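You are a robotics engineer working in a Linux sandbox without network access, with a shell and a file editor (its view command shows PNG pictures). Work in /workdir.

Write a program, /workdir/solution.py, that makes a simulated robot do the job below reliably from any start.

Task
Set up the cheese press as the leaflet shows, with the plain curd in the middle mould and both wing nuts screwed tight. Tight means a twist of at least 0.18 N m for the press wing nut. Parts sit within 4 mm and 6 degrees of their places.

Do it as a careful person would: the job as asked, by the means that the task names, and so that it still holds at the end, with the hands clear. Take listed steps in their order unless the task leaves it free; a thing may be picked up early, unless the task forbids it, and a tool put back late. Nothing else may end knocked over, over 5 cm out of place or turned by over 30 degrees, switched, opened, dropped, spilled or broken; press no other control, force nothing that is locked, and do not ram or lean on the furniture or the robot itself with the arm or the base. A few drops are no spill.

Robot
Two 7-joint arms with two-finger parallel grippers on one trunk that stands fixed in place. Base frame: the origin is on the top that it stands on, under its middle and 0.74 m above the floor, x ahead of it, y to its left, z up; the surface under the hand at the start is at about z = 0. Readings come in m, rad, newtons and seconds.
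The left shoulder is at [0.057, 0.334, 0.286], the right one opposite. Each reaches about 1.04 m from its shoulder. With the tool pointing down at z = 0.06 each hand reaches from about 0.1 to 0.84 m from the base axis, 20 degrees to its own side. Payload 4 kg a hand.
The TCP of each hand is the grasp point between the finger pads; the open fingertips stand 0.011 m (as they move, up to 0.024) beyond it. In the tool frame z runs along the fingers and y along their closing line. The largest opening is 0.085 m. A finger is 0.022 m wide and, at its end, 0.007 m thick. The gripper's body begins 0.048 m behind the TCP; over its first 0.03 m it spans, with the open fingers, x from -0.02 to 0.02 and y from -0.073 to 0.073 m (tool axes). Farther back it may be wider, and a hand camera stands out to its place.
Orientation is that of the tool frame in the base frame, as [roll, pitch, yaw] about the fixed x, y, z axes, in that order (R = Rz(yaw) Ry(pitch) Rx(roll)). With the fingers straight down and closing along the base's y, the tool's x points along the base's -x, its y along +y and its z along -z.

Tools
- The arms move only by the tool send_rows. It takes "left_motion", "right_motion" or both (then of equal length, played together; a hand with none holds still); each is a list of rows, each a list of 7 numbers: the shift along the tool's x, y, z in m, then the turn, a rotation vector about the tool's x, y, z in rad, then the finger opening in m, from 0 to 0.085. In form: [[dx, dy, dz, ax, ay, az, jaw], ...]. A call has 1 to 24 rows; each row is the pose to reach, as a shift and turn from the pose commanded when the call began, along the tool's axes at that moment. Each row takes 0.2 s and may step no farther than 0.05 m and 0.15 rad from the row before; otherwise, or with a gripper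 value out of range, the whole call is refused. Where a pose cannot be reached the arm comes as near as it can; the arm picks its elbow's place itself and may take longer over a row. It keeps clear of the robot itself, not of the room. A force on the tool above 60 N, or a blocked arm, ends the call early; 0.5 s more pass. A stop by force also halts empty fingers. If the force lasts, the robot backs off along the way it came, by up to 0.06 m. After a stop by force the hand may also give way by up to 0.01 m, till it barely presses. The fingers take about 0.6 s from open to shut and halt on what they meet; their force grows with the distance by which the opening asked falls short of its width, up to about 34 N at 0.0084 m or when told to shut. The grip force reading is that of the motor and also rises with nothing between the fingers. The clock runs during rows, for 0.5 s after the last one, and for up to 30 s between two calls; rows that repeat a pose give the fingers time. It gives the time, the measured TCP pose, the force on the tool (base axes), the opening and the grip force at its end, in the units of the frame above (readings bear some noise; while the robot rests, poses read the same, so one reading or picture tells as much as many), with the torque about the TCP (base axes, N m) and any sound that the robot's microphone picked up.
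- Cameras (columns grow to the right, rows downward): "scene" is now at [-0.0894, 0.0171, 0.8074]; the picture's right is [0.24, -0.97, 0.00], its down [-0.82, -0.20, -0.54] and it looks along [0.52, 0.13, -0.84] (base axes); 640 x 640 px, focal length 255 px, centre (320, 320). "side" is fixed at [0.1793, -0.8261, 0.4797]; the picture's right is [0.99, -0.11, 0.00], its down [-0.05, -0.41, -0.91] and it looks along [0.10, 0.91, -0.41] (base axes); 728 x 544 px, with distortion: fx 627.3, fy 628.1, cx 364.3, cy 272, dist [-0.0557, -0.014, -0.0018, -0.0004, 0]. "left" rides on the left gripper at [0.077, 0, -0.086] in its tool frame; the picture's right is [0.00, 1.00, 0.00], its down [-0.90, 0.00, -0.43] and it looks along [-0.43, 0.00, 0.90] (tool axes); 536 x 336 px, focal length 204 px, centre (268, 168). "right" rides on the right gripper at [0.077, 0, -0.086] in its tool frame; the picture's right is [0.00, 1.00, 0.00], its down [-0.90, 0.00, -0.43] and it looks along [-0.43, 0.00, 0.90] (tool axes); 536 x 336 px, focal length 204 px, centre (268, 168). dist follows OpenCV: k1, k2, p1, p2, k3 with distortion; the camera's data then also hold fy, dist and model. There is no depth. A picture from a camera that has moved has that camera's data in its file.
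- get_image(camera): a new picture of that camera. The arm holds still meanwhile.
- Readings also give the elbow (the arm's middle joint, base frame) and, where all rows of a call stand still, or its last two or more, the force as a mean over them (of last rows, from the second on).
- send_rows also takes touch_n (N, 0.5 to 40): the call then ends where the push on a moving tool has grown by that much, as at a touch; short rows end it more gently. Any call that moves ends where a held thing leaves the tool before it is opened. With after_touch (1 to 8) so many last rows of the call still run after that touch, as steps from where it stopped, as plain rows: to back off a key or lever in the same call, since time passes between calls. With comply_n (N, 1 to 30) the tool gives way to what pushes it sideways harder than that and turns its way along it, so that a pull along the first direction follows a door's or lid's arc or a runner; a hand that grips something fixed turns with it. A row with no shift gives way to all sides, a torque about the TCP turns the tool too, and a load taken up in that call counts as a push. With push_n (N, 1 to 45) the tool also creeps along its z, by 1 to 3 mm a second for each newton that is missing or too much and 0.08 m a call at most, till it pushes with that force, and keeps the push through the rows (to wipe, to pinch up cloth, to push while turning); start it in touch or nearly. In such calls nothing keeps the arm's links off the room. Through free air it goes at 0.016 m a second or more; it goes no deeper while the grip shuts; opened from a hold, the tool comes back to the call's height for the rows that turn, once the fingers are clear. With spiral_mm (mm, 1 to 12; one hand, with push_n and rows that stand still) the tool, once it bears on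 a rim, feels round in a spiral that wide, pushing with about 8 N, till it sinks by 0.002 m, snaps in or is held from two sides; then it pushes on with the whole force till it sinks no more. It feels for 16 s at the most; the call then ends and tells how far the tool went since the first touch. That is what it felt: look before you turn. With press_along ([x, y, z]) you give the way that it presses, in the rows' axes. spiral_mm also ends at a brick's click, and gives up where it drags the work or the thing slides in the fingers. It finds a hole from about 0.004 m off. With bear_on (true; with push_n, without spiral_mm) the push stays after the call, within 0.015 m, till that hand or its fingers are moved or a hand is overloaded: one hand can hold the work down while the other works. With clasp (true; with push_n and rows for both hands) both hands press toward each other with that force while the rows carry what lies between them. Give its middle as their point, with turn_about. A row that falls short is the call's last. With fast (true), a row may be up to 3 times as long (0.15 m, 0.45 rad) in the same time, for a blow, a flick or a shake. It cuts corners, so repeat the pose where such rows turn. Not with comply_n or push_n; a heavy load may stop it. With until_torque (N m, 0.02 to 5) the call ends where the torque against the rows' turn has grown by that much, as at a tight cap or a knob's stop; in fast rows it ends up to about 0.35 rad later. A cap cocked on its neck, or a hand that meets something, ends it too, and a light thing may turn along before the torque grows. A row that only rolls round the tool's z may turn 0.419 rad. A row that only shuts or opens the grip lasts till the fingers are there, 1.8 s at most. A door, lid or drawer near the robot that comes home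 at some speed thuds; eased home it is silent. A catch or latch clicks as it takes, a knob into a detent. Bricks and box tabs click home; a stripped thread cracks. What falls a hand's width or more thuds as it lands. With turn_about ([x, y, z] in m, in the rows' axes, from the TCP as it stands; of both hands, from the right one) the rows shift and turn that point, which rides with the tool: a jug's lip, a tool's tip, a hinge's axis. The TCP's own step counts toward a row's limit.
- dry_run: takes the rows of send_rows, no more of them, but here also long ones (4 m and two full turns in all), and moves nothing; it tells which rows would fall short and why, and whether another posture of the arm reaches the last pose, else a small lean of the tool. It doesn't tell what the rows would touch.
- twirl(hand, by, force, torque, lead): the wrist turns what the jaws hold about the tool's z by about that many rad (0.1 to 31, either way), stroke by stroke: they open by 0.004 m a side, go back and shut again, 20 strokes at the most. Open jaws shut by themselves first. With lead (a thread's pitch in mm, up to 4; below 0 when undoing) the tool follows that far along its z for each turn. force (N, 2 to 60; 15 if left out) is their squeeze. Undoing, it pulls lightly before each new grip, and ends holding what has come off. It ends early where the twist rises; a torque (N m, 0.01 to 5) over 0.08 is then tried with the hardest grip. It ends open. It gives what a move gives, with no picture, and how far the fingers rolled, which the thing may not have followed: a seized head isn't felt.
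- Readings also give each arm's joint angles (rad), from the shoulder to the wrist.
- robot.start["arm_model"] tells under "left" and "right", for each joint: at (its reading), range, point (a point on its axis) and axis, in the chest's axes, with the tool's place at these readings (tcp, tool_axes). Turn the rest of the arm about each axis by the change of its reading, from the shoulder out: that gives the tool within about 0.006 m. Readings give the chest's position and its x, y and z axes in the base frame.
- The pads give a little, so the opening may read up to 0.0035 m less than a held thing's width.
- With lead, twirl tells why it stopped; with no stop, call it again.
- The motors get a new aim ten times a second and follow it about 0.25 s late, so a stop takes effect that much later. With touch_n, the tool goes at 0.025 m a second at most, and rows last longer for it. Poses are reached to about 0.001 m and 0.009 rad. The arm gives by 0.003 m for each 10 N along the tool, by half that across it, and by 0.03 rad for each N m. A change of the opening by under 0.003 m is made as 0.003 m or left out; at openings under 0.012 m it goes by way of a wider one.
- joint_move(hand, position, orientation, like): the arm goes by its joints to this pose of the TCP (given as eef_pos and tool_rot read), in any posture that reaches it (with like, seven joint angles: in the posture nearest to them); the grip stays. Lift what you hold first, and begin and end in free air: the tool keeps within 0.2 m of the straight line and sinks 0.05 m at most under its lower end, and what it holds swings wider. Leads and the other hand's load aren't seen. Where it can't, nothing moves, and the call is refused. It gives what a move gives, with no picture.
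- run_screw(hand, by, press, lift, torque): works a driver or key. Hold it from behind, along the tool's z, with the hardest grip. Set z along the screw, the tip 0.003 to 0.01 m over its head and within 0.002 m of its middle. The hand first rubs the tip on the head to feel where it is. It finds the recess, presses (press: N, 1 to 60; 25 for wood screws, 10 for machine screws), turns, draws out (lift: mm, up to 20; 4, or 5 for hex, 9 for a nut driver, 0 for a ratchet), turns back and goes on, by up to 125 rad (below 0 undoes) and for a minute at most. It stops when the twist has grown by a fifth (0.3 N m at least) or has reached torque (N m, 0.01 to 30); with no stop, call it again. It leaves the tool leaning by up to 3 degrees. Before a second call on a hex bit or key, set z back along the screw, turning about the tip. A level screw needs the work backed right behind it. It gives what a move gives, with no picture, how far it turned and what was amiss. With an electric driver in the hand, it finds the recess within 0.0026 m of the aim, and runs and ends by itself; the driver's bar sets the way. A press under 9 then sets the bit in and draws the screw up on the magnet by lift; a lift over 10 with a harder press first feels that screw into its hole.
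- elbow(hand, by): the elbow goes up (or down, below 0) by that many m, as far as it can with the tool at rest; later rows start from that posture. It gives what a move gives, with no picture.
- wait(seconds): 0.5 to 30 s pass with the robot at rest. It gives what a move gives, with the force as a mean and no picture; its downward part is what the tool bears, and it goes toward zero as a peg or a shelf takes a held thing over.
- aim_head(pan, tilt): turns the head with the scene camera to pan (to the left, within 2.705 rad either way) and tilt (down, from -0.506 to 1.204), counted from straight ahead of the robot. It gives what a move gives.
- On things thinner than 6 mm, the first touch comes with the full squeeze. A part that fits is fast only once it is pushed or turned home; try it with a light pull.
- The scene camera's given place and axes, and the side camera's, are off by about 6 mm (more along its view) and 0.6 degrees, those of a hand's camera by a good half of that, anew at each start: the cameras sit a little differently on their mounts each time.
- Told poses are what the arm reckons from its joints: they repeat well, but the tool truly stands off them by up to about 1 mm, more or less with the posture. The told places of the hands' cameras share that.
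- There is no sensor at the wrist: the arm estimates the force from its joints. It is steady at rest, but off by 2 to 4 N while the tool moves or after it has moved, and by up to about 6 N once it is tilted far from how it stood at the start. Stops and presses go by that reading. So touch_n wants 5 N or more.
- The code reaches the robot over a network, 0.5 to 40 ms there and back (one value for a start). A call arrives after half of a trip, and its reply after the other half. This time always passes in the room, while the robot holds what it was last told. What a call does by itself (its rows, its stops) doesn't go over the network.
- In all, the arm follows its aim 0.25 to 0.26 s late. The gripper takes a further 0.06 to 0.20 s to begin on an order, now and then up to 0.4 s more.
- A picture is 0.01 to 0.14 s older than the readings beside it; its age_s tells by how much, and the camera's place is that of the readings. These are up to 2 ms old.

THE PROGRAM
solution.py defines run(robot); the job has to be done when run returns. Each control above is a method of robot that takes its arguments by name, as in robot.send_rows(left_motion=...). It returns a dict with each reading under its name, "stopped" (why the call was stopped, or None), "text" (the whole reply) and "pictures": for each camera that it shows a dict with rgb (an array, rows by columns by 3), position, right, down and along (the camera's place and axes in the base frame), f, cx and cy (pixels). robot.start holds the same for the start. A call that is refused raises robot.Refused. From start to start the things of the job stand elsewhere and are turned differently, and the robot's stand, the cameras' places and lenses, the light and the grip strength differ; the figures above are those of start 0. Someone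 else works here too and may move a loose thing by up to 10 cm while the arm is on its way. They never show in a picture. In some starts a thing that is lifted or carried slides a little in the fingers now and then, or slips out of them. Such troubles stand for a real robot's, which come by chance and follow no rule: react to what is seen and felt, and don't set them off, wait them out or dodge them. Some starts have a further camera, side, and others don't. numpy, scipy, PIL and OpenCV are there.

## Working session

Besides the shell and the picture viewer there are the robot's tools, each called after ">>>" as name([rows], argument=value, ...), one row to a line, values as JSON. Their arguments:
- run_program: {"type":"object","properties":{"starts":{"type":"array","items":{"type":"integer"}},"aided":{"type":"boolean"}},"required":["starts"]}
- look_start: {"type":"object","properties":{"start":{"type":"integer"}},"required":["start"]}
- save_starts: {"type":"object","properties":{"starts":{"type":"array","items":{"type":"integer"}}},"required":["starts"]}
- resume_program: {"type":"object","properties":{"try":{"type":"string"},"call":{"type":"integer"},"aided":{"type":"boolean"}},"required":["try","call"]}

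Start 0 reads:
time_s: 0.0
left_eef_pos: [0.461, 0.289, 0.2754]
left_tool_rot: [-3.142, 0.001, -3.14]
left_force: [0.1, 0.1, -0.1]
left_ft_torque: [-0.04, 0.03, -0.01]
left_grip_width: 0.0853
left_finger_force: 0.0
left_joint angles: [-0.665, 0.482, -1.143, 1.639, 0.452, 1.314, 2.588]
left_elbow: [0.204, 0.4541, 0.6611]
right_eef_pos: [0.4557, -0.0625, 0.2566]
right_tool_rot: [-3.142, 0.003, 3.138]
right_force: [0.0, -0.3, 0.0]
right_ft_torque: [0.03, 0.01, 0.0]
right_grip_width: 0.0853
right_finger_force: 0.1
right_joint angles: [0.353, 0.471, -0.377, 1.445, 0.178, 1.257, 2.391]
right_elbow: [0.2391, -0.2699, 0.6618]
chest position: [-0.0, -0.0, 0.2858]
chest axes: [[1.0, -0.0002, 0.0], [0.0002, 1.0, 0.0], [0.0, 0.0, 1.0]]
head pan, tilt: [0.237, 1.004]
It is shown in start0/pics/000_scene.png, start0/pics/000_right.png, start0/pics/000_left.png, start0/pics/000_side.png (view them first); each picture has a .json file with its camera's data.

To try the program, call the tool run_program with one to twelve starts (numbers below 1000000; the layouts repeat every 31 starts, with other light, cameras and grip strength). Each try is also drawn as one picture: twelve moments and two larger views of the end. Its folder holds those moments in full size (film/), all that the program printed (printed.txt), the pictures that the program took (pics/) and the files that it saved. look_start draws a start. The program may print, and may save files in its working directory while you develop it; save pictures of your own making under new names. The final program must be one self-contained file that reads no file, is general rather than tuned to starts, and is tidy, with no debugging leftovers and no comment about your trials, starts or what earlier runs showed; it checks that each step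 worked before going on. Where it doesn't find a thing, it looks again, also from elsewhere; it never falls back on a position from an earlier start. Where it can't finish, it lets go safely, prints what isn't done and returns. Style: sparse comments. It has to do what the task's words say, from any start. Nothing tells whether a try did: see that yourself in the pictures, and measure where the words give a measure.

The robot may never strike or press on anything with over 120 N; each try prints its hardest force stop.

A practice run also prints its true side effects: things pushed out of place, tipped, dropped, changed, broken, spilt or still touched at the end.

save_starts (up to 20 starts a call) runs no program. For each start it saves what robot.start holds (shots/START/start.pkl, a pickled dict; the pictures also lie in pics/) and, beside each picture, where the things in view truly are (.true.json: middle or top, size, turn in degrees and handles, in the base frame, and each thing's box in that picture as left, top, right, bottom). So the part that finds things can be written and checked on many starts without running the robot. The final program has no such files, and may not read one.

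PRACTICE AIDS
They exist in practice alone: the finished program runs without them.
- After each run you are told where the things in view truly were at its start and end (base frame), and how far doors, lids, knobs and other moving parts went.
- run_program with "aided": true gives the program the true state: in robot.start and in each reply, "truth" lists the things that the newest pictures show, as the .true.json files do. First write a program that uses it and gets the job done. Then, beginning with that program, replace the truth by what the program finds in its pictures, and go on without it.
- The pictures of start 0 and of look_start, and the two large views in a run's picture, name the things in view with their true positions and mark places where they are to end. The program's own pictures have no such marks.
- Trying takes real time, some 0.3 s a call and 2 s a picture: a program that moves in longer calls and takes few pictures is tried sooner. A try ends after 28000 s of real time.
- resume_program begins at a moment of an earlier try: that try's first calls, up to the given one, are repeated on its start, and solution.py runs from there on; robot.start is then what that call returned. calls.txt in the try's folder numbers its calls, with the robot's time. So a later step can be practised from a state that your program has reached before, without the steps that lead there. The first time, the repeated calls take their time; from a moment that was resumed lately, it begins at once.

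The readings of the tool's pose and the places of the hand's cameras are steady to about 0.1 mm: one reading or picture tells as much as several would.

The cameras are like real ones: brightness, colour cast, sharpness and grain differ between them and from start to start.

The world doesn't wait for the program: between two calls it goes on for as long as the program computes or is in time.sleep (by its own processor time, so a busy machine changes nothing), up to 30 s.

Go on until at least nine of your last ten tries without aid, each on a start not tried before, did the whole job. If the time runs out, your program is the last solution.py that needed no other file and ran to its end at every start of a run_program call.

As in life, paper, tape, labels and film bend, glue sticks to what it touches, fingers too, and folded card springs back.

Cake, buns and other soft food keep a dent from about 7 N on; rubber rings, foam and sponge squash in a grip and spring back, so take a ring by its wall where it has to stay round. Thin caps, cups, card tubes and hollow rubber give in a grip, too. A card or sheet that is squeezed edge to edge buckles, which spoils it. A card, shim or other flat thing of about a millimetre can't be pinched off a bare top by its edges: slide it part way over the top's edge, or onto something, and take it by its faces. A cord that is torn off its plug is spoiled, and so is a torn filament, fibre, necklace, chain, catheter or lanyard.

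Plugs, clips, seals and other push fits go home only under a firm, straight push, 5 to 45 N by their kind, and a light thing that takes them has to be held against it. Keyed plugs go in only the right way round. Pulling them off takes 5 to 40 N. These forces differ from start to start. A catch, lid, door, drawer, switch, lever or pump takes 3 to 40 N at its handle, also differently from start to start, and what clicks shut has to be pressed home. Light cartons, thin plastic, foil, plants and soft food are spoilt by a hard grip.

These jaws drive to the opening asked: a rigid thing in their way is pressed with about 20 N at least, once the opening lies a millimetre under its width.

```bash
cd /workdir; ls -laR . | head -50; cat start0/pics/*.json; nproc; free -g; python3 -c "import numpy, scipy, cv2, PIL; print(numpy.__version__, scipy.__version__, cv2.__version__, PIL.__version__)"; python3 --version
```

```text
.:
total 16
drwxr-xr-x  4 agent agent 4096 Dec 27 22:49 .
drwxr-xr-x 22 root  root  4096 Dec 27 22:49 ..
drwxr-xr-x  2 agent agent 4096 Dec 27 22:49 pics
drwxr-xr-x  3 agent agent 4096 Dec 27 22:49 start0

./pics:
total 8
drwxr-xr-x 2 agent agent 4096 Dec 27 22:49 .
drwxr-xr-x 4 agent agent 4096 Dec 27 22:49 ..

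./start0:
total 12
drwxr-xr-x 3 agent agent 4096 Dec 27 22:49 .
drwxr-xr-x 4 agent agent 4096 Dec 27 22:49 ..
drwxr-xr-x 2 agent agent 4096 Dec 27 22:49 pics

./start0/pics:
total 1720
drwxr-xr-x 2 agent agent   4096 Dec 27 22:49 .
drwxr-xr-x 3 agent agent   4096 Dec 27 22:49 ..
-rw-r--r-- 1 agent agent    195 Jan  1  1970 000_left.json
-rw-r--r-- 1 agent agent 262135 Jan  1  1970 000_left.png
-rw-r--r-- 1 agent agent    196 Jan  1  1970 000_right.json
-rw-r--r-- 1 agent agent 285974 Jan  1  1970 000_right.png
-rw-r--r-- 1 agent agent    197 Jan  1  1970 000_scene.json
-rw-r--r-- 1 agent agent 600907 Jan  1  1970 000_scene.png
-rw-r--r-- 1 agent agent    279 Jan  1  1970 000_side.json
-rw-r--r-- 1 agent agent 582481 Jan  1  1970 000_side.png
{"position": [0.3846, 0.2883, 0.3612], "right": [-0.0027, 1.0, 0.0003], "down": [0.9022, 0.0023, 0.4314], "along": [0.4314, 0.0014, -0.9022], "f": 203.8, "cx": 268.0, "cy": 168.0, "age_s": 0.037}{"position": [0.3791, -0.062, 0.3425], "right": [0.0031, 1.0, -0.0001], "down": [0.9018, -0.0028, 0.4321], "along": [0.4321, -0.0015, -0.9018], "f": 203.8, "cx": 268.0, "cy": 168.0, "age_s": 0.04}{"position": [-0.0894, 0.0171, 0.8074], "right": [0.2352, -0.9719, 0.0], "down": [-0.8193, -0.1983, -0.538], "along": [0.5229, 0.1265, -0.843], "f": 254.7, "cx": 320.0, "cy": 320.0, "age_s": 0.025}{"position": [0.1793, -0.8261, 0.4797], "right": [0.9939, -0.1103, 0.0], "down": [-0.0455, -0.4103, -0.9108], "along": [0.1004, 0.9053, -0.4128], "f": 627.3, "cx": 364.3, "cy": 272.0, "fy": 628.1, "dist": [-0.0557, -0.014, -0.0018, -0.0004, 0], "model": "radial", "age_s": 0.018}2
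               total        used        free      shared  buff/cache   available
Mem:               3           0           3           0           0           3
Swap:              0           0           0
2.3.5 1.16.1 4.12.0 12.3.0
Python 3.13.15
```

View /workdir/start0/pics/000_scene.png

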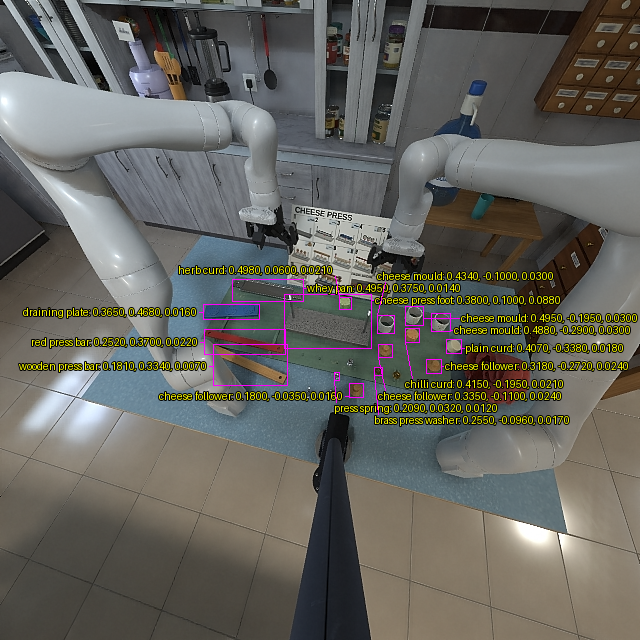

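View /workdir/start0/pics/000_right.png

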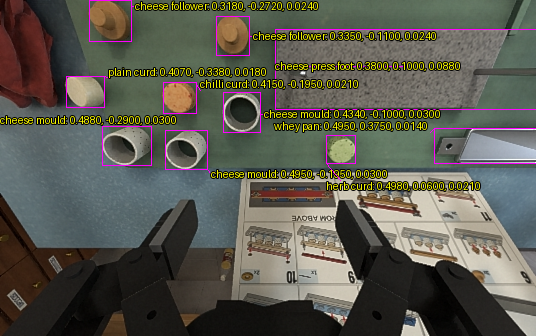

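View /workdir/start0/pics/000_left.png

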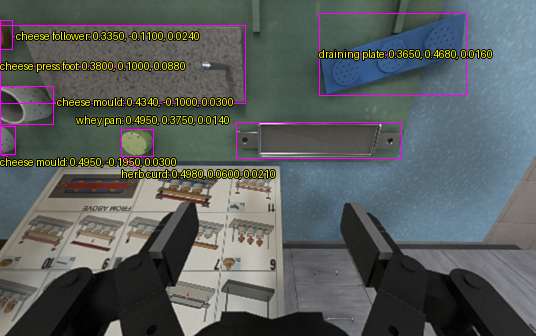

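View /workdir/start0/pics/000_side.png

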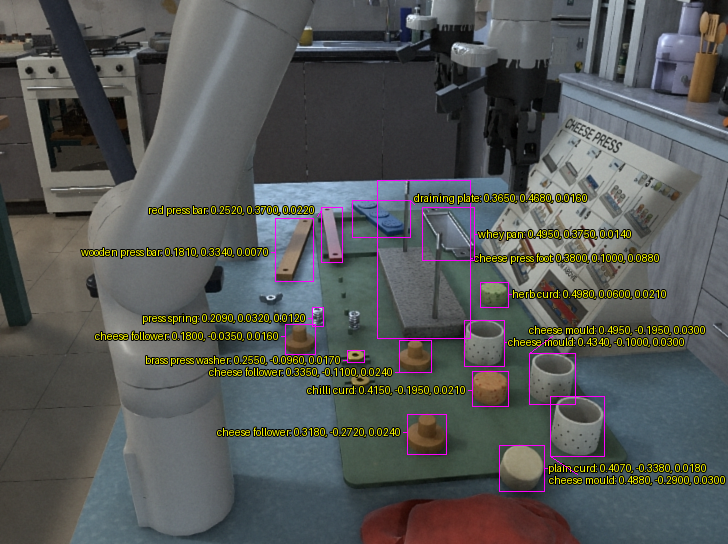

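>>> save_starts(starts=[0,1,2,3,4,5,6,7,8,9,10,11,12,13,14,15,16,17,18,19])

```text
shots/0: start.pkl, pics/000_scene.true.json, pics/000_right.true.json, pics/000_left.true.json, pics/000_side.true.json
shots/1: start.pkl, pics/000_scene.true.json, pics/000_right.true.json, pics/000_left.true.json, pics/000_side.true.json
shots/2: start.pkl, pics/000_scene.true.json, pics/000_right.true.json, pics/000_left.true.json, pics/000_side.true.json
shots/3: start.pkl, pics/000_scene.true.json, pics/000_right.true.json, pics/000_left.true.json, pics/000_side.true.json
shots/4: start.pkl, pics/000_scene.true.json, pics/000_right.true.json, pics/000_left.true.json, pics/000_side.true.json
shots/5: start.pkl, pics/000_scene.true.json, pics/000_right.true.json, pics/000_left.true.json, pics/000_side.true.json
shots/6: start.pkl, pics/000_scene.true.json, pics/000_right.true.json, pics/000_left.true.json, pics/000_side.true.json
shots/7: start.pkl, pics/000_scene.true.json, pics/000_right.true.json, pics/000_left.true.json, pics/000_side.true.json
shots/8: start.pkl, pics/000_scene.true.json, pics/000_right.true.json, pics/000_left.true.json, pics/000_side.true.json
shots/9: start.pkl, pics/000_scene.true.json, pics/000_right.true.json, pics/000_left.true.json, pics/000_side.true.json
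shots/10: start.pkl, pics/000_scene.true.json, pics/000_right.true.json, pics/000_left.true.json, pics/000_side.true.json
shots/11: start.pkl, pics/000_scene.true.json, pics/000_right.true.json, pics/000_left.true.json, pics/000_side.true.json
shots/12: start.pkl, pics/000_scene.true.json, pics/000_right.true.json, pics/000_left.true.json, pics/000_side.true.json
shots/13: start.pkl, pics/000_scene.true.json, pics/000_right.true.json, pics/000_left.true.json, pics/000_side.true.json
shots/14: start.pkl, pics/000_scene.true.json, pics/000_right.true.json, pics/000_left.true.json, pics/000_side.true.json
shots/15: start.pkl, pics/000_scene.true.json, pics/000_right.true.json, pics/000_left.true.json, pics/000_side.true.json
shots/16: start.pkl, pics/000_scene.true.json, pics/000_right.true.json, pics/000_left.true.json, pics/000_side.true.json
shots/17: start.pkl, pics/000_scene.true.json, pics/000_right.true.json, pics/000_left.true.json, pics/000_side.true.json
shots/18: start.pkl, pics/000_scene.true.json, pics/000_right.true.json, pics/000_left.true.json, pics/000_side.true.json
shots/19: start.pkl, pics/000_scene.true.json, pics/000_right.true.json, pics/000_left.true.json, pics/000_side.true.json
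```

```bash
cd /workdir; ls shots/0 shots/0/pics; for c in scene right left side; do echo; echo $c; cat shots/0/pics/000_$c.true.json; done; python3 -c "
import pickle
s=pickle.load(open('shots/0/start.pkl','rb'))
for k,v in s.items():
    if k!='pictures': print(k,repr(v))
for k,v in s['pictures'].items(): print(k,{a:(b if a!='rgb' else b.shape) for a,b in v.items()})
"
```

```text
shots/0:
pics
start.pkl

shots/0/pics:
000_left.json
000_left.png
000_left.true.json
000_right.json
000_right.png
000_right.true.json
000_scene.json
000_scene.png
000_scene.true.json
000_side.json
000_side.png
000_side.true.json

scene
{"time_s": 0.0, "things": [{"name": "cheese press foot", "centre": [0.38, 0.1, 0.088], "size": [0.3, 0.1, 0.16], "yaw": -90.0, "tilt": 0, "foot_top_z": [0.008, 0.169], "box": [284, 294, 371, 348]}, {"name": "whey pan", "centre": [0.495, 0.375, 0.014], "size": [0.286, 0.062, 0.011], "yaw": -90.0, "tilt": 0, "foot_top_z": [0.008, 0.019], "box": [232, 279, 303, 301]}, {"name": "draining plate", "centre": [0.365, 0.468, 0.016], "size": [0.2, 0.053, 0.016], "yaw": 106.0, "tilt": 0, "foot_top_z": [0.008, 0.024], "box": [203, 304, 259, 319]}, {"name": "cheese mould", "centre": [0.434, -0.1, 0.03], "size": [0.052, 0.052, 0.043], "yaw": 43.0, "tilt": 0, "foot_top_z": [0.008, 0.051], "box": [377, 315, 394, 333]}, {"name": "chilli curd", "centre": [0.415, -0.195, 0.021], "size": [0.042, 0.042, 0.026], "yaw": -90.0, "tilt": 0, "foot_top_z": [0.008, 0.034], "box": [405, 328, 419, 342]}, {"name": "cheese follower", "centre": [0.335, -0.11, 0.024], "size": [0.044, 0.044, 0.032], "yaw": -90.0, "tilt": 0, "foot_top_z": [0.008, 0.04], "box": [378, 344, 392, 357]}, {"name": "cheese mould", "centre": [0.495, -0.195, 0.03], "size": [0.052, 0.052, 0.043], "yaw": -90.0, "tilt": 0,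 "foot_top_z": [0.008, 0.051], "box": [405, 306, 423, 325]}, {"name": "plain curd", "centre": [0.407, -0.338, 0.018], "size": [0.042, 0.042, 0.026], "yaw": -106.0, "tilt": 19, "foot_top_z": [-0.002, 0.039], "box": [446, 339, 461, 353]}, {"name": "cheese follower", "centre": [0.18, -0.035, 0.016], "size": [0.044, 0.044, 0.032], "yaw": -32.0, "tilt": 0, "foot_top_z": [0.0, 0.032], "box": [349, 383, 363, 397]}, {"name": "cheese mould", "centre": [0.488, -0.29, 0.03], "size": [0.052, 0.052, 0.043], "yaw": -17.0, "tilt": 0, "foot_top_z": [0.008, 0.051], "box": [431, 313, 450, 331]}, {"name": "herb curd", "centre": [0.498, 0.06, 0.021], "size": [0.042, 0.042, 0.026], "yaw": -129.0, "tilt": 0, "foot_top_z": [0.008, 0.034], "box": [339, 297, 351, 309]}, {"name": "cheese follower", "centre": [0.318, -0.272, 0.024], "size": [0.044, 0.044, 0.032], "yaw": 141.0, "tilt": 0, "foot_top_z": [0.008, 0.04], "box": [426, 359, 441, 373]}, {"name": "wooden press bar", "centre": [0.181, 0.334, 0.007], "size": [0.29, 0.03, 0.014], "yaw": 80.0, "tilt": 0, "foot_top_z": [0.0, 0.014], "box": [213, 344, 287, 385]}, {"name": "red press bar", "centre": [0.252, 0.37, 0.022], "size": [0.29, 0.024, 0.008], "yaw": -90.0, "tilt": 0, "foot_top_z": [0.018, 0.026], "box": [204, 329, 285, 354]}, {"name": "press spring", "centre": [0.209, 0.032, 0.012], "size": [0.017, 0.017, 0.024], "yaw": 117.0, "tilt": 0, "foot_top_z": [0.0, 0.024], "box": [334, 372, 339, 380]}, {"name": "brass press washer", "centre": [0.255, -0.096, 0.017], "size": [0.024, 0.024, 0.004], "yaw": -90.0, "tilt": 0, "foot_top_z": [0.015, 0.019], "box": [374, 367, 382, 375]}]}
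right
{"time_s": 0.0, "things": [{"name": "cheese press foot", "centre": [0.38, 0.1, 0.088], "size": [0.3, 0.1, 0.16], "yaw": -90.0, "tilt": 0, "foot_top_z": [0.008, 0.169], "box": [275, 29, 536, 109]}, {"name": "whey pan", "centre": [0.495, 0.375, 0.014], "size": [0.286, 0.062, 0.011], "yaw": -90.0, "tilt": 0, "foot_top_z": [0.008, 0.019], "box": [434, 128, 536, 163]}, {"name": "draining plate", "centre": [0.365, 0.468, 0.016], "size": [0.2, 0.053, 0.016], "yaw": 106.0, "tilt": 0, "foot_top_z": [0.008, 0.024]}, {"name": "cheese mould", "centre": [0.434, -0.1, 0.03], "size": [0.052, 0.052, 0.043], "yaw": 43.0, "tilt": 0, "foot_top_z": [0.008, 0.051], "box": [223, 92, 260, 132]}, {"name": "chilli curd", "centre": [0.415, -0.195, 0.021], "size": [0.042, 0.042, 0.026], "yaw": -90.0, "tilt": 0, "foot_top_z": [0.008, 0.034], "box": [163, 82, 196, 113]}, {"name": "cheese follower", "centre": [0.335, -0.11, 0.024], "size": [0.044, 0.044, 0.032], "yaw": -90.0, "tilt": 0, "foot_top_z": [0.008, 0.04], "box": [216, 16, 249, 55]}, {"name": "cheese mould", "centre": [0.495, -0.195, 0.03], "size": [0.052, 0.052, 0.043], "yaw": -90.0, "tilt": 0, "foot_top_z": [0.008, 0.051], "box": [165, 130, 207, 169]}, {"name": "plain curd", "centre": [0.407, -0.338, 0.018], "size": [0.042, 0.042, 0.026], "yaw": -106.0, "tilt": 19, "foot_top_z": [-0.002, 0.039], "box": [66, 76, 104, 107]}, {"name": "cheese follower", "centre": [0.18, -0.035, 0.016], "size": [0.044, 0.044, 0.032], "yaw": -32.0, "tilt": 0, "foot_top_z": [0.0, 0.032]}, {"name": "cheese mould", "centre": [0.488, -0.29, 0.03], "size": [0.052, 0.052, 0.043], "yaw": -17.0, "tilt": 0, "foot_top_z": [0.008, 0.051], "box": [102, 126, 151, 165]}, {"name": "herb curd", "centre": [0.498, 0.06, 0.021], "size": [0.042, 0.042, 0.026], "yaw": -129.0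, "tilt": 0, "foot_top_z": [0.008, 0.034], "box": [326, 135, 355, 163]}, {"name": "cheese follower", "centre": [0.318, -0.272, 0.024], "size": [0.044, 0.044, 0.032], "yaw": 141.0, "tilt": 0, "foot_top_z": [0.008, 0.04], "box": [89, 0, 131, 41]}, {"name": "wooden press bar", "centre": [0.181, 0.334, 0.007], "size": [0.29, 0.03, 0.014], "yaw": 80.0, "tilt": 0, "foot_top_z": [0.0, 0.014]}, {"name": "red press bar", "centre": [0.252, 0.37, 0.022], "size": [0.29, 0.024, 0.008], "yaw": -90.0, "tilt": 0, "foot_top_z": [0.018, 0.026]}, {"name": "press spring", "centre": [0.209, 0.032, 0.012], "size": [0.017, 0.017, 0.024], "yaw": 117.0, "tilt": 0, "foot_top_z": [0.0, 0.024]}, {"name": "brass press washer", "centre": [0.255, -0.096, 0.017], "size": [0.024, 0.024, 0.004], "yaw": -90.0, "tilt": 0, "foot_top_z": [0.015, 0.019]}]}
left
{"time_s": 0.0, "things": [{"name": "cheese press foot", "centre": [0.38, 0.1, 0.088], "size": [0.3, 0.1, 0.16], "yaw": -90.0, "tilt": 0, "foot_top_z": [0.008, 0.169], "box": [0, 25, 245, 103]}, {"name": "whey pan", "centre": [0.495, 0.375, 0.014], "size": [0.286, 0.062, 0.011], "yaw": -90.0, "tilt": 0, "foot_top_z": [0.008, 0.019], "box": [236, 122, 401, 158]}, {"name": "draining plate", "centre": [0.365, 0.468, 0.016], "size": [0.2, 0.053, 0.016], "yaw": 106.0, "tilt": 0, "foot_top_z": [0.008, 0.024], "box": [319, 13, 466, 95]}, {"name": "cheese mould", "centre": [0.434, -0.1, 0.03], "size": [0.052, 0.052, 0.043], "yaw": 43.0, "tilt": 0, "foot_top_z": [0.008, 0.051], "box": [0, 86, 53, 124]}, {"name": "chilli curd", "centre": [0.415, -0.195, 0.021], "size": [0.042, 0.042, 0.026], "yaw": -90.0, "tilt": 0, "foot_top_z": [0.008, 0.034]}, {"name": "cheese follower", "centre": [0.335, -0.11, 0.024], "size": [0.044, 0.044, 0.032], "yaw": -90.0, "tilt": 0,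 "foot_top_z": [0.008, 0.04], "box": [0, 20, 12, 49]}, {"name": "cheese mould", "centre": [0.495, -0.195, 0.03], "size": [0.052, 0.052, 0.043], "yaw": -90.0, "tilt": 0, "foot_top_z": [0.008, 0.051], "box": [0, 126, 15, 154]}, {"name": "plain curd", "centre": [0.407, -0.338, 0.018], "size": [0.042, 0.042, 0.026], "yaw": -106.0, "tilt": 19, "foot_top_z": [-0.002, 0.039]}, {"name": "cheese follower", "centre": [0.18, -0.035, 0.016], "size": [0.044, 0.044, 0.032], "yaw": -32.0, "tilt": 0, "foot_top_z": [0.0, 0.032]}, {"name": "cheese mould", "centre": [0.488, -0.29, 0.03], "size": [0.052, 0.052, 0.043], "yaw": -17.0, "tilt": 0, "foot_top_z": [0.008, 0.051]}, {"name": "herb curd", "centre": [0.498, 0.06, 0.021], "size": [0.042, 0.042, 0.026], "yaw": -129.0, "tilt": 0, "foot_top_z": [0.008, 0.034], "box": [121, 129, 153, 156]}, {"name": "cheese follower", "centre": [0.318, -0.272, 0.024], "size": [0.044, 0.044, 0.032], "yaw": 141.0, "tilt": 0, "foot_top_z": [0.008, 0.04]}, {"name": "wooden press bar", "centre": [0.181, 0.334, 0.007], "size": [0.29, 0.03, 0.014], "yaw": 80.0, "tilt": 0, "foot_top_z": [0.0, 0.014]}, {"name": "red press bar", "centre": [0.252, 0.37, 0.022], "size": [0.29, 0.024, 0.008], "yaw": -90.0, "tilt": 0, "foot_top_z": [0.018, 0.026]}, {"name": "press spring", "centre": [0.209, 0.032, 0.012], "size": [0.017, 0.017, 0.024], "yaw": 117.0, "tilt": 0, "foot_top_z": [0.0, 0.024]}, {"name": "brass press washer", "centre": [0.255, -0.096, 0.017], "size": [0.024, 0.024, 0.004], "yaw": -90.0, "tilt": 0, "foot_top_z": [0.015, 0.019]}]}
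side
{"time_s": 0.0, "things": [{"name": "cheese press foot", "centre": [0.38, 0.1, 0.088], "size": [0.3, 0.1, 0.16], "yaw": -90.0, "tilt": 0, "foot_top_z": [0.008, 0.169], "box": [377, 180, 470, 338]}, {"name": "whey pan", "centre": [0.495, 0.375, 0.014], "size": [0.286, 0.062, 0.011], "yaw": -90.0, "tilt": 0, "foot_top_z": [0.008, 0.019], "box": [422, 207, 474, 260]}, {"name": "draining plate", "centre": [0.365, 0.468, 0.016], "size": [0.2, 0.053, 0.016], "yaw": 106.0, "tilt": 0, "foot_top_z": [0.008, 0.024], "box": [352, 200, 410, 237]}, {"name": "cheese mould", "centre": [0.434, -0.1, 0.03], "size": [0.052, 0.052, 0.043], "yaw": 43.0, "tilt": 0, "foot_top_z": [0.008, 0.051], "box": [464, 320, 504, 366]}, {"name": "chilli curd", "centre": [0.415, -0.195, 0.021], "size": [0.042, 0.042, 0.026], "yaw": -90.0, "tilt": 0, "foot_top_z": [0.008, 0.034], "box": [472, 371, 508, 406]}, {"name": "cheese follower", "centre": [0.335, -0.11, 0.024], "size": [0.044, 0.044, 0.032], "yaw": -90.0, "tilt": 0, "foot_top_z": [0.008, 0.04], "box": [399, 340, 431, 372]}, {"name": "cheese mould", "centre": [0.495, -0.195, 0.03], "size": [0.052, 0.052, 0.043], "yaw": -90.0, "tilt": 0, "foot_top_z": [0.008, 0.051], "box": [529, 353, 575, 404]}, {"name": "plain curd", "centre": [0.407, -0.338, 0.018], "size": [0.042, 0.042, 0.026], "yaw": -106.0, "tilt": 19, "foot_top_z": [-0.002, 0.039], "box": [499, 445, 544, 491]}, {"name": "cheese follower", "centre": [0.18, -0.035, 0.016], "size": [0.044, 0.044, 0.032], "yaw": -32.0, "tilt": 0, "foot_top_z": [0.0, 0.032], "box": [285, 324, 315, 354]}, {"name": "cheese mould", "centre": [0.488, -0.29, 0.03], "size": [0.052, 0.052, 0.043], "yaw": -17.0, "tilt": 0, "foot_top_z": [0.008, 0.051], "box": [550, 396, 604, 456]}, {"name": "herb curd", "centre": [0.498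, 0.06, 0.021], "size": [0.042, 0.042, 0.026], "yaw": -129.0, "tilt": 0, "foot_top_z": [0.008, 0.034], "box": [480, 282, 508, 307]}, {"name": "cheese follower", "centre": [0.318, -0.272, 0.024], "size": [0.044, 0.044, 0.032], "yaw": 141.0, "tilt": 0, "foot_top_z": [0.008, 0.04], "box": [407, 414, 446, 454]}, {"name": "wooden press bar", "centre": [0.181, 0.334, 0.007], "size": [0.29, 0.03, 0.014], "yaw": 80.0, "tilt": 0, "foot_top_z": [0.0, 0.014], "box": [275, 218, 313, 281]}, {"name": "red press bar", "centre": [0.252, 0.37, 0.022], "size": [0.29, 0.024, 0.008], "yaw": -90.0, "tilt": 0, "foot_top_z": [0.018, 0.026], "box": [321, 207, 342, 262]}, {"name": "press spring", "centre": [0.209, 0.032, 0.012], "size": [0.017, 0.017, 0.024], "yaw": 117.0, "tilt": 0, "foot_top_z": [0.0, 0.024], "box": [312, 307, 323, 326]}, {"name": "brass press washer", "centre": [0.255, -0.096, 0.017], "size": [0.024, 0.024, 0.004], "yaw": -90.0, "tilt": 0, "foot_top_z": [0.015, 0.019], "box": [347, 350, 364, 362]}]}stopped None
text 'time_s: 0.0\nleft_eef_pos: [0.461, 0.289, 0.2754]\nleft_tool_rot: [-3.142, 0.001, -3.14]\nleft_force: [0.1, 0.1, -0.1]\nleft_ft_torque: [-0.04, 0.03, -0.01]\nleft_grip_width: 0.0853\nleft_finger_force: 0.0\nleft_joint angles: [-0.665, 0.482, -1.143, 1.639, 0.452, 1.314, 2.588]\nleft_elbow: [0.204, 0.4541, 0.6611]\nright_eef_pos: [0.4557, -0.0625, 0.2566]\nright_tool_rot: [-3.142, 0.003, 3.138]\nright_force: [0.0, -0.3, 0.0]\nright_ft_torque: [0.03, 0.01, 0.0]\nright_grip_width: 0.0853\nright_finger_force: 0.1\nright_joint angles: [0.353, 0.471, -0.377, 1.445, 0.178, 1.257, 2.391]\nright_elbow: [0.2391, -0.2699, 0.6618]\nchest position: [-0.0, -0.0, 0.2858]\nchest axes: [[1.0, -0.0002, 0.0], [0.0002, 1.0, 0.0], [0.0, 0.0, 1.0]]\nhead pan, tilt: [0.237, 1.004]'
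time_s 0.0
left_eef_pos [0.461, 0.289, 0.2754]
left_tool_rot [-3.142, 0.001, -3.14]
left_force [0.1, 0.1, -0.1]
left_ft_torque [-0.04, 0.03, -0.01]
left_grip_width 0.0853
left_finger_force 0.0
left_joint angles [-0.665, 0.482, -1.143, 1.639, 0.452, 1.314, 2.588]
left_elbow [0.204, 0.4541, 0.6611]
right_eef_pos [0.4557, -0.0625, 0.2566]
right_tool_rot [-3.142, 0.003, 3.138]
right_force [0.0, -0.3, 0.0]
right_ft_torque [0.03, 0.01, 0.0]
right_grip_width 0.0853
right_finger_force 0.1
right_joint angles [0.353, 0.471, -0.377, 1.445, 0.178, 1.257, 2.391]
right_elbow [0.2391, -0.2699, 0.6618]
chest position [-0.0, -0.0, 0.2858]
chest axes [[1.0, -0.0002, 0.0], [0.0002, 1.0, 0.0], [0.0, 0.0, 1.0]]
head pan, tilt [0.237, 1.004]
arm_model {'left': {'at': [-0.66549, 0.48206, -1.14354, 1.63834, 0.45204, 1.31458, 2.58745], 'range': [[-3.05433, 3.05433], [-2.19911, 2.19911], [-3.05433, 3.05433], [0.03491, 2.53073], [-3.05433, 3.05433], [-2.04204, 2.04204], [-3.05433, 3.05433]], 'point': [[0.06, 0.33, -0.1283], [0.0567, 0.3342, 0.0], [0.1295, 0.3995, 0.1864], [0.2038, 0.4544, 0.3755], [0.3732, 0.3434, 0.3258], [0.4604, 0.2895, 0.2992], [0.4606, 0.2893, 0.1317]], 'axis': [[0.0, 0.0, -1.0], [-0.6175, 0.7866, 0.0], [0.3647, 0.2863, 0.886], [0.3784, 0.8239, -0.4219], [0.8242, -0.5074, -0.2515], [0.5244, 0.8515, 0.0008], [0.0021, -0.0003, -1.0]], 'slides': [False, False, False, False, False, False, False], 'tcp': [0.4609, 0.2893, -0.0103], 'tool_axes': [[-1.0, -0.002, -0.0021], [-0.002, 1.0, -0.0003], [0.0021, -0.0003, -1.0]]}, 'right': {'at': [0.35238, 0.47124, -0.37647, 1.44583, 0.17872, 1.25629, 2.39162], 'range': [[-3.05433, 3.05433], [-2.19911, 2.19911], [-3.05433, 3.05433], [0.03491, 2.53073], [-3.05433, 3.05433], [-2.04204, 2.04204], [-3.05433, 3.05433]], 'point': [[0.06, -0.33, -0.1283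], [0.0619, -0.335, 0.0], [0.1537, -0.3081, 0.1875], [0.2393, -0.2703, 0.376], [0.381, -0.1309, 0.3129], [0.4549, -0.0623, 0.2803], [0.4553, -0.0623, 0.1128]], 'axis': [[0.0, 0.0, 1.0], [-0.3451, 0.9386, 0.0], [-0.4261, -0.1567, -0.891], [-0.6283, 0.7598, 0.1669], [-0.6989, -0.6456, 0.3078], [-0.6791, 0.7341, -0.0023], [-0.0028, 0.0006, 1.0]], 'slides': [False, False, False, False, False, False, False], 'tcp': [0.4557, -0.0624, -0.0292], 'tool_axes': [[-1.0, 0.0035, -0.0028], [0.0035, 1.0, -0.0005], [0.0028, -0.0006, -1.0]]}}
scene {'position': array([-0.0894,  0.0171,  0.8074]), 'right': array([ 0.2352, -0.9719,  0.    ]), 'down': array([-0.8193, -0.1983, -0.538 ]), 'along': array([ 0.5229,  0.1265, -0.843 ]), 'f': 254.7, 'cx': 320.0, 'cy': 320.0, 'age_s': 0.025, 'rgb': (640, 640, 3)}
right {'position': array([ 0.3791, -0.062 ,  0.3425]), 'right': array([ 3.1e-03,  1.0e+00, -1.0e-04]), 'down': array([ 0.9018, -0.0028,  0.4321]), 'along': array([ 0.4321, -0.0015, -0.9018]), 'f': 203.8, 'cx': 268.0, 'cy': 168.0, 'age_s': 0.04, 'rgb': (336, 536, 3)}
left {'position': array([0.3846, 0.2883, 0.3612]), 'right': array([-2.7e-03,  1.0e+00,  3.0e-04]), 'down': array([0.9022, 0.0023, 0.4314]), 'along': array([ 0.4314,  0.0014, -0.9022]), 'f': 203.8, 'cx': 268.0, 'cy': 168.0, 'age_s': 0.037, 'rgb': (336, 536, 3)}
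side {'position': array([ 0.1793, -0.8261,  0.4797]), 'right': array([ 0.9939, -0.1103,  0.    ]), 'down': array([-0.0455, -0.4103, -0.9108]), 'along': array([ 0.1004,  0.9053, -0.4128]), 'f': 627.3, 'cx': 364.3, 'cy': 272.0, 'fy': 628.1, 'dist': array([-0.0557, -0.014 , -0.0018, -0.0004,  0.    ]), 'model': 'radial', 'age_s': 0.018, 'rgb': (544, 728, 3)}
```

>>> save_starts(starts=[20,21,22,23,24,25,26,27,28,29,30])

```text
shots/20: start.pkl, pics/000_scene.true.json, pics/000_right.true.json, pics/000_left.true.json, pics/000_side.true.json
shots/21: start.pkl, pics/000_scene.true.json, pics/000_right.true.json, pics/000_left.true.json, pics/000_side.true.json
shots/22: start.pkl, pics/000_scene.true.json, pics/000_right.true.json, pics/000_left.true.json, pics/000_side.true.json
shots/23: start.pkl, pics/000_scene.true.json, pics/000_right.true.json, pics/000_left.true.json, pics/000_side.true.json
shots/24: start.pkl, pics/000_scene.true.json, pics/000_right.true.json, pics/000_left.true.json, pics/000_side.true.json
shots/25: start.pkl, pics/000_scene.true.json, pics/000_right.true.json, pics/000_left.true.json, pics/000_side.true.json
shots/26: start.pkl, pics/000_scene.true.json, pics/000_right.true.json, pics/000_left.true.json, pics/000_side.true.json
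shots/27: start.pkl, pics/000_scene.true.json, pics/000_right.true.json, pics/000_left.true.json, pics/000_side.true.json
shots/28: start.pkl, pics/000_scene.true.json, pics/000_right.true.json, pics/000_left.true.json, pics/000_side.true.json
shots/29: start.pkl, pics/000_scene.true.json, pics/000_right.true.json, pics/000_left.true.json, pics/000_side.true.json
shots/30: start.pkl, pics/000_scene.true.json, pics/000_right.true.json, pics/000_left.true.json, pics/000_side.true.json
```

```bash
cd /workdir; cat > summ.py <<'E'
import json,pickle,glob,os
for s in range(31):
    st=pickle.load(open(f'shots/{s}/start.pkl','rb'))
    th={}
    for c in st['pictures']:
        t=json.load(open(f'shots/{s}/pics/000_{c}.true.json'))
        for x in t['things']:
            th[(x['name'],tuple(x['centre']))]=x
    print('==',s,list(st['pictures']),st['left_eef_pos'],st['right_eef_pos'],st['head pan, tilt'], 'f',st['pictures']['left']['f'],st['pictures']['right']['f'],st['pictures']['scene']['f'], st['chest position'])
    if s<6:
      for k in sorted(th):
        x=th[k]; print('   ',x['name'],x['centre'],x['size'],x['yaw'],x['tilt'],x['foot_top_z'],{a:b for a,b in x.items() if a not in('name','centre','size','yaw','tilt','foot_top_z','box')})
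E
python3 summ.py
```

```text
== 0 ['scene', 'right', 'left', 'side'] [0.461, 0.289, 0.2754] [0.4557, -0.0625, 0.2566] [0.237, 1.004] f 203.8 203.8 254.7 [-0.0, -0.0, 0.2858]
    brass press washer [0.255, -0.096, 0.017] [0.024, 0.024, 0.004] -90.0 0 [0.015, 0.019] {}
    cheese follower [0.18, -0.035, 0.016] [0.044, 0.044, 0.032] -32.0 0 [0.0, 0.032] {}
    cheese follower [0.318, -0.272, 0.024] [0.044, 0.044, 0.032] 141.0 0 [0.008, 0.04] {}
    cheese follower [0.335, -0.11, 0.024] [0.044, 0.044, 0.032] -90.0 0 [0.008, 0.04] {}
    cheese mould [0.434, -0.1, 0.03] [0.052, 0.052, 0.043] 43.0 0 [0.008, 0.051] {}
    cheese mould [0.488, -0.29, 0.03] [0.052, 0.052, 0.043] -17.0 0 [0.008, 0.051] {}
    cheese mould [0.495, -0.195, 0.03] [0.052, 0.052, 0.043] -90.0 0 [0.008, 0.051] {}
    cheese press foot [0.38, 0.1, 0.088] [0.3, 0.1, 0.16] -90.0 0 [0.008, 0.169] {}
    chilli curd [0.415, -0.195, 0.021] [0.042, 0.042, 0.026] -90.0 0 [0.008, 0.034] {}
    draining plate [0.365, 0.468, 0.016] [0.2, 0.053, 0.016] 106.0 0 [0.008, 0.024] {}
    herb curd [0.498, 0.06, 0.021] [0.042, 0.042, 0.026] -129.0 0 [0.008, 0.034] {}
    plain curd [0.407, -0.338, 0.018] [0.042, 0.042, 0.026] -106.0 19 [-0.002, 0.039] {}
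    press spring [0.209, 0.032, 0.012] [0.017, 0.017, 0.024] 117.0 0 [0.0, 0.024] {}
    red press bar [0.252, 0.37, 0.022] [0.29, 0.024, 0.008] -90.0 0 [0.018, 0.026] {}
    whey pan [0.495, 0.375, 0.014] [0.286, 0.062, 0.011] -90.0 0 [0.008, 0.019] {}
    wooden press bar [0.181, 0.334, 0.007] [0.29, 0.03, 0.014] 80.0 0 [0.0, 0.014] {}
== 1 ['scene', 'right', 'left', 'side'] [0.4476, 0.1048, 0.2593] [0.4877, -0.2403, 0.3237] [-0.016, 1.065] f 203.8 203.8 291.3 [-0.0001, -0.0, 0.2856]
    brass press washer [0.255, -0.196, 0.017] [0.024, 0.024, 0.004] -90.0 0 [0.015, 0.019] {}
    cheese follower [0.146, -0.198, 0.016] [0.044, 0.044, 0.032] 41.0 0 [0.0, 0.032] {}
    cheese follower [0.31, -0.29, 0.024] [0.044, 0.044, 0.032] -156.0 0 [0.008, 0.04] {}
    cheese follower [0.335, -0.21, 0.024] [0.044, 0.044, 0.032] -90.0 0 [0.008, 0.04] {}
    cheese mould [0.489, -0.186, 0.03] [0.052, 0.052, 0.043] 59.0 0 [0.008, 0.051] {}
    cheese mould [0.495, -0.38, 0.03] [0.052, 0.052, 0.043] -90.0 0 [0.008, 0.051] {}
    cheese mould [0.495, -0.295, 0.03] [0.052, 0.052, 0.043] -90.0 0 [0.008, 0.051] {}
    cheese press foot [0.38, 0.0, 0.088] [0.3, 0.1, 0.16] -90.0 0 [0.008, 0.169] {}
    chilli curd [0.399, -0.267, 0.021] [0.042, 0.042, 0.026] -2.0 0 [0.008, 0.034] {}
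    draining plate [0.415, 0.271, 0.016] [0.2, 0.053, 0.016] 92.0 0 [0.008, 0.024] {}
    herb curd [0.415, -0.21, 0.021] [0.042, 0.042, 0.026] -90.0 0 [0.008, 0.034] {}
    plain curd [0.406, -0.435, 0.019] [0.042, 0.042, 0.026] 93.0 22 [-0.001, 0.04] {}
    press spring [0.161, 0.002, 0.012] [0.017, 0.017, 0.024] 82.0 0 [0.0, 0.024] {}
    red press bar [0.252, 0.27, 0.022] [0.29, 0.024, 0.008] -90.0 0 [0.018, 0.026] {}
    whey pan [0.495, 0.275, 0.014] [0.286, 0.062, 0.011] -90.0 0 [0.008, 0.019] {}
    wooden press bar [0.312, 0.27, 0.025] [0.29, 0.03, 0.014] -90.0 0 [0.018, 0.032] {}
== 2 ['scene', 'right', 'left', 'side'] [0.3641, 0.0931, 0.3557] [0.5267, -0.4132, 0.3109] [-0.012, 1.082] f 203.8 203.8 326.3 [0.0001, -0.0001, 0.2858]
    brass press washer [0.255, -0.196, 0.017] [0.024, 0.024, 0.004] -90.0 0 [0.015, 0.019] {}
    cheese follower [0.322, -0.418, 0.024] [0.044, 0.044, 0.032] 52.0 0 [0.008, 0.04] {}
    cheese follower [0.335, -0.295, 0.024] [0.044, 0.044, 0.032] -90.0 0 [0.008, 0.04] {}
    cheese follower [0.484, -0.009, 0.024] [0.044, 0.044, 0.032] -43.0 0 [0.008, 0.04] {}
    cheese mould [0.487, -0.427, 0.03] [0.052, 0.052, 0.043] 77.0 0 [0.008, 0.051] {}
    cheese mould [0.495, -0.295, 0.03] [0.052, 0.052, 0.043] -90.0 0 [0.008, 0.051] {}
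    cheese mould [0.495, -0.21, 0.03] [0.052, 0.052, 0.043] -90.0 0 [0.008, 0.051] {}
    cheese press foot [0.38, 0.0, 0.088] [0.3, 0.1, 0.16] -90.0 0 [0.008, 0.169] {}
    chilli curd [0.415, -0.295, 0.021] [0.042, 0.042, 0.026] -90.0 0 [0.008, 0.034] {}
    draining plate [0.405, 0.29, 0.016] [0.2, 0.053, 0.016] -90.0 0 [0.008, 0.024] {}
    herb curd [0.352, -0.221, 0.021] [0.042, 0.042, 0.026] 88.0 0 [0.008, 0.034] {}
    plain curd [0.415, -0.38, 0.021] [0.042, 0.042, 0.026] -90.0 0 [0.008, 0.034] {}
    press spring [0.123, 0.028, 0.012] [0.017, 0.017, 0.024] -29.0 0 [0.0, 0.024] {}
    red press bar [0.252, 0.27, 0.022] [0.29, 0.024, 0.008] -90.0 0 [0.018, 0.026] {}
    whey pan [0.495, 0.275, 0.014] [0.286, 0.062, 0.011] -90.0 0 [0.008, 0.019] {}
    wooden press bar [0.312, 0.27, 0.025] [0.29, 0.03, 0.014] -90.0 0 [0.018, 0.032] {}
== 3 ['scene', 'right', 'left', 'side'] [0.4426, 0.1238, 0.3302] [0.4562, -0.296, 0.3271] [0.01, 1.19] f 203.8 203.8 286.7 [0.0001, 0.0, 0.2857]
    brass press washer [0.255, -0.196, 0.017] [0.024, 0.024, 0.004] -90.0 0 [0.015, 0.019] {}
    cheese follower [0.335, -0.295, 0.024] [0.044, 0.044, 0.032] -90.0 0 [0.008, 0.04] {}
    cheese follower [0.335, -0.21, 0.024] [0.044, 0.044, 0.032] -90.0 0 [0.008, 0.04] {}
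    cheese follower [0.345, -0.375, 0.024] [0.044, 0.044, 0.032] 175.0 0 [0.008, 0.04] {}
    cheese mould [0.495, -0.38, 0.03] [0.052, 0.052, 0.043] -90.0 0 [0.008, 0.051] {}
    cheese mould [0.495, -0.295, 0.03] [0.052, 0.052, 0.043] -90.0 0 [0.008, 0.051] {}
    cheese mould [0.495, -0.21, 0.03] [0.052, 0.052, 0.043] -90.0 0 [0.008, 0.051] {}
    cheese press foot [0.38, 0.0, 0.088] [0.3, 0.1, 0.16] -90.0 0 [0.008, 0.169] {}
    chilli curd [0.404, -0.272, 0.021] [0.042, 0.042, 0.026] 119.0 0 [0.008, 0.034] {}
    draining plate [0.405, 0.29, 0.016] [0.2, 0.053, 0.016] -90.0 0 [0.008, 0.024] {}
    herb curd [0.415, -0.21, 0.021] [0.042, 0.042, 0.026] -90.0 0 [0.008, 0.034] {}
    plain curd [0.423, -0.367, 0.021] [0.042, 0.042, 0.026] -36.0 0 [0.008, 0.034] {}
    press spring [0.151, -0.09, 0.012] [0.017, 0.017, 0.024] -65.0 0 [0.0, 0.024] {}
    red press bar [0.252, 0.27, 0.022] [0.29, 0.024, 0.008] -90.0 0 [0.018, 0.026] {}
    whey pan [0.495, 0.275, 0.014] [0.286, 0.062, 0.011] -90.0 0 [0.008, 0.019] {}
    wooden press bar [0.312, 0.27, 0.025] [0.29, 0.03, 0.014] -90.0 0 [0.018, 0.032] {}
== 4 ['scene', 'right', 'left', 'side'] [0.4263, 0.1732, 0.2598] [0.4725, -0.2699, 0.336] [-0.009, 1.087] f 203.8 203.8 273.1 [0.0001, -0.0, 0.2856]
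    brass press washer [0.255, -0.196, 0.017] [0.024, 0.024, 0.004] -90.0 0 [0.015, 0.019] {}
    cheese follower [0.116, -0.169, 0.016] [0.044, 0.044, 0.032] -62.0 0 [0.0, 0.032] {}
    cheese follower [0.316, -0.41, 0.024] [0.044, 0.044, 0.032] -65.0 0 [0.008, 0.04] {}
    cheese follower [0.335, -0.21, 0.024] [0.044, 0.044, 0.032] -90.0 0 [0.008, 0.04] {}
    cheese mould [0.495, -0.38, 0.03] [0.052, 0.052, 0.043] -90.0 0 [0.008, 0.051] {}
    cheese mould [0.495, -0.295, 0.03] [0.052, 0.052, 0.043] -90.0 0 [0.008, 0.051] {}
    cheese mould [0.495, -0.21, 0.03] [0.052, 0.052, 0.043] -90.0 0 [0.008, 0.051] {}
    cheese press foot [0.38, 0.0, 0.088] [0.3, 0.1, 0.16] -90.0 0 [0.008, 0.169] {}
    chilli curd [0.415, -0.295, 0.021] [0.042, 0.042, 0.026] -90.0 0 [0.008, 0.034] {}
    draining plate [0.391, 0.269, 0.016] [0.2, 0.053, 0.016] 103.0 0 [0.008, 0.024] {}
    herb curd [0.415, -0.21, 0.021] [0.042, 0.042, 0.026] -90.0 0 [0.008, 0.034] {}
    plain curd [0.415, -0.38, 0.021] [0.042, 0.042, 0.026] -90.0 0 [0.008, 0.034] {}
    press spring [0.204, 0.034, 0.012] [0.017, 0.017, 0.024] -5.0 0 [0.0, 0.024] {}
    red press bar [0.252, 0.27, 0.022] [0.29, 0.024, 0.008] -90.0 0 [0.018, 0.026] {}
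    whey pan [0.495, 0.275, 0.014] [0.286, 0.062, 0.011] -90.0 0 [0.008, 0.019] {}
    wooden press bar [0.194, 0.253, 0.011] [0.29, 0.03, 0.014] -96.0 8 [0.0, 0.022] {}
== 5 ['scene', 'right', 'left', 'side'] [0.3613, 0.1057, 0.359] [0.4246, -0.1764, 0.3281] [-0.002, 1.047] f 203.8 203.8 272.6 [-0.0001, 0.0002, 0.2859]
    brass press washer [0.255, -0.196, 0.017] [0.024, 0.024, 0.004] -90.0 0 [0.015, 0.019] {}
    cheese follower [0.317, -0.236, 0.024] [0.044, 0.044, 0.032] 83.0 0 [0.008, 0.04] {}
    cheese follower [0.332, -0.437, 0.022] [0.044, 0.044, 0.032] -33.0 20 [-0.004, 0.047] {}
    cheese follower [0.479, -0.09, 0.024] [0.044, 0.044, 0.032] 76.0 0 [0.008, 0.04] {}
    cheese mould [0.494, -0.191, 0.03] [0.052, 0.052, 0.043] 139.0 0 [0.008, 0.051] {}
    cheese mould [0.495, -0.295, 0.03] [0.052, 0.052, 0.043] -90.0 0 [0.008, 0.051] {}
    cheese mould [0.54, -0.437, 0.026] [0.052, 0.052, 0.043] 118.0 10 [-0.001, 0.052] {}
    cheese press foot [0.38, 0.0, 0.088] [0.3, 0.1, 0.16] -90.0 0 [0.008, 0.169] {}
    chilli curd [0.403, -0.324, 0.021] [0.042, 0.042, 0.026] -136.0 0 [0.008, 0.034] {}
    draining plate [0.405, 0.29, 0.016] [0.2, 0.053, 0.016] -90.0 0 [0.008, 0.024] {}
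    herb curd [0.415, -0.21, 0.021] [0.042, 0.042, 0.026] -90.0 0 [0.008, 0.034] {}
    plain curd [0.419, -0.435, 0.019] [0.042, 0.042, 0.026] 99.0 22 [-0.002, 0.04] {}
    press spring [0.192, -0.036, 0.012] [0.017, 0.017, 0.024] -95.0 0 [0.0, 0.024] {}
    red press bar [0.252, 0.27, 0.022] [0.29, 0.024, 0.008] -90.0 0 [0.018, 0.026] {}
    whey pan [0.495, 0.275, 0.014] [0.286, 0.062, 0.011] -90.0 0 [0.008, 0.019] {}
    wooden press bar [0.312, 0.329, 0.023] [0.29, 0.03, 0.014] 89.0 3 [0.008, 0.038] {}
== 6 ['scene', 'right', 'left', 'side'] [0.441, 0.1296, 0.3301] [0.4876, -0.2398, 0.3036] [0.042, 1.201] f 203.8 203.8 259.8 [0.0002, -0.0, 0.286]
== 7 ['scene', 'right', 'left', 'side'] [0.441, 0.1305, 0.3293] [0.3768, -0.2637, 0.3373] [-0.077, 1.192] f 203.8 203.8 267.7 [-0.0, 0.0001, 0.2861]
== 8 ['scene', 'right', 'left', 'side'] [0.4404, 0.1335, 0.3449] [0.4408, -0.3165, 0.2929] [0.035, 1.112] f 203.8 203.8 310.1 [0.0, -0.0001, 0.2858]
== 9 ['scene', 'right', 'left', 'side'] [0.3617, 0.1028, 0.356] [0.4717, -0.2712, 0.3339] [-0.024, 1.166] f 203.8 203.8 304.0 [-0.0001, 0.0, 0.2857]
== 10 ['scene', 'right', 'left', 'side'] [0.4366, 0.1422, 0.3242] [0.4405, -0.3184, 0.2604] [-0.028, 1.201] f 203.8 203.8 277.5 [0.0, -0.0001, 0.2857]
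== 11 ['scene', 'right', 'left', 'side'] [0.4267, 0.1727, 0.323] [0.4286, -0.1665, 0.3585] [-0.028, 1.107] f 203.8 203.8 245.3 [0.0, 0.0, 0.2858]
== 12 ['scene', 'right', 'left', 'side'] [0.5364, 0.0876, 0.3114] [0.4355, -0.3244, 0.2569] [-0.08, 1.19] f 203.8 203.8 256.6 [-0.0, -0.0001, 0.2855]
== 13 ['scene', 'right', 'left', 'side'] [0.518, 0.1639, 0.256] [0.5381, -0.372, 0.2758] [0.049, 0.939] f 203.8 203.8 257.8 [0.0001, 0.0, 0.2859]
== 14 ['scene', 'right', 'left', 'side'] [0.4572, 0.055, 0.3639] [0.4646, -0.2822, 0.3248] [0.005, 0.955] f 203.8 203.8 313.9 [0.0, -0.0, 0.2856]
== 15 ['scene', 'right', 'left', 'side'] [0.4288, 0.1659, 0.2967] [0.447, -0.108, 0.3269] [0.129, 1.145] f 203.8 203.8 316.0 [-0.0, -0.0001, 0.2859]
== 16 ['scene', 'right', 'left', 'side'] [0.4456, 0.1146, 0.3326] [0.4697, -0.2729, 0.329] [-0.003, 1.03] f 203.8 203.8 309.2 [-0.0, 0.0, 0.2857]
== 17 ['scene', 'right', 'left', 'side'] [0.4696, 0.2716, 0.2562] [0.4477, -0.1052, 0.2846] [0.19, 1.119] f 203.8 203.8 261.7 [0.0001, -0.0, 0.2859]
== 18 ['scene', 'right', 'left', 'side'] [0.4314, 0.1606, 0.323] [0.4966, -0.2209, 0.3075] [0.094, 1.011] f 203.8 203.8 331.7 [-0.0001, 0.0, 0.286]
== 19 ['scene', 'right', 'left', 'side'] [0.4529, 0.0799, 0.3531] [0.457, -0.2945, 0.2883] [0.033, 1.068] f 203.8 203.8 255.7 [-0.0001, -0.0, 0.2858]
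== 20 ['scene', 'right', 'left', 'side'] [0.4577, 0.0434, 0.3639] [0.4438, -0.4152, 0.3327] [-0.075, 1.08] f 203.8 203.8 239.0 [-0.0001, 0.0001, 0.2859]
== 21 ['scene', 'right', 'left', 'side'] [0.4488, 0.097, 0.3005] [0.4676, -0.2774, 0.2729] [-0.068, 1.009] f 203.8 203.8 326.1 [-0.0001, -0.0, 0.2857]
== 22 ['scene', 'right', 'left', 'side'] [0.4651, 0.2811, 0.2698] [0.4449, -0.1164, 0.3236] [0.131, 1.028] f 203.8 203.8 267.6 [0.0001, 0.0002, 0.2858]
== 23 ['scene', 'right', 'left', 'side'] [0.4206, 0.1854, 0.2971] [0.4434, -0.1216, 0.2825] [0.147, 1.11] f 203.8 203.8 240.6 [0.0001, 0.0001, 0.2858]
== 24 ['scene', 'right', 'left', 'side'] [0.4421, 0.1252, 0.2593] [0.4752, -0.2643, 0.3173] [0.168, 1.129] f 203.8 203.8 328.7 [0.0001, 0.0001, 0.2858]
== 25 ['scene', 'right', 'left', 'side'] [0.4544, 0.0716, 0.3567] [0.431, -0.3314, 0.3095] [-0.188, 1.152] f 203.8 203.8 284.0 [0.0001, -0.0001, 0.2857]
== 26 ['scene', 'right', 'left', 'side'] [0.4448, 0.1176, 0.2749] [0.4681, -0.2762, 0.2965] [0.005, 1.056] f 203.8 203.8 262.4 [0.0002, 0.0, 0.2858]
== 27 ['scene', 'right', 'left', 'side'] [0.4893, 0.2372, 0.2928] [0.4371, -0.1424, 0.3002] [0.051, 1.089] f 203.8 203.8 282.3 [-0.0002, -0.0001, 0.2859]
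== 28 ['scene', 'right', 'left', 'side'] [0.4595, -0.0122, 0.3639] [0.4133, -0.4707, 0.3326] [-0.101, 1.047] f 203.8 203.8 272.5 [0.0002, 0.0, 0.2858]
== 29 ['scene', 'right', 'left', 'side'] [0.4698, 0.2731, 0.3317] [0.4866, -0.2426, 0.3295] [0.098, 1.018] f 203.8 203.8 273.0 [0.0001, -0.0001, 0.2857]
== 30 ['scene', 'right', 'left', 'side'] [0.4477, 0.1068, 0.3109] [0.4513, -0.3025, 0.3159] [0.094, 1.133] f 203.8 203.8 278.4 [0.0003, -0.0002, 0.2858]
```

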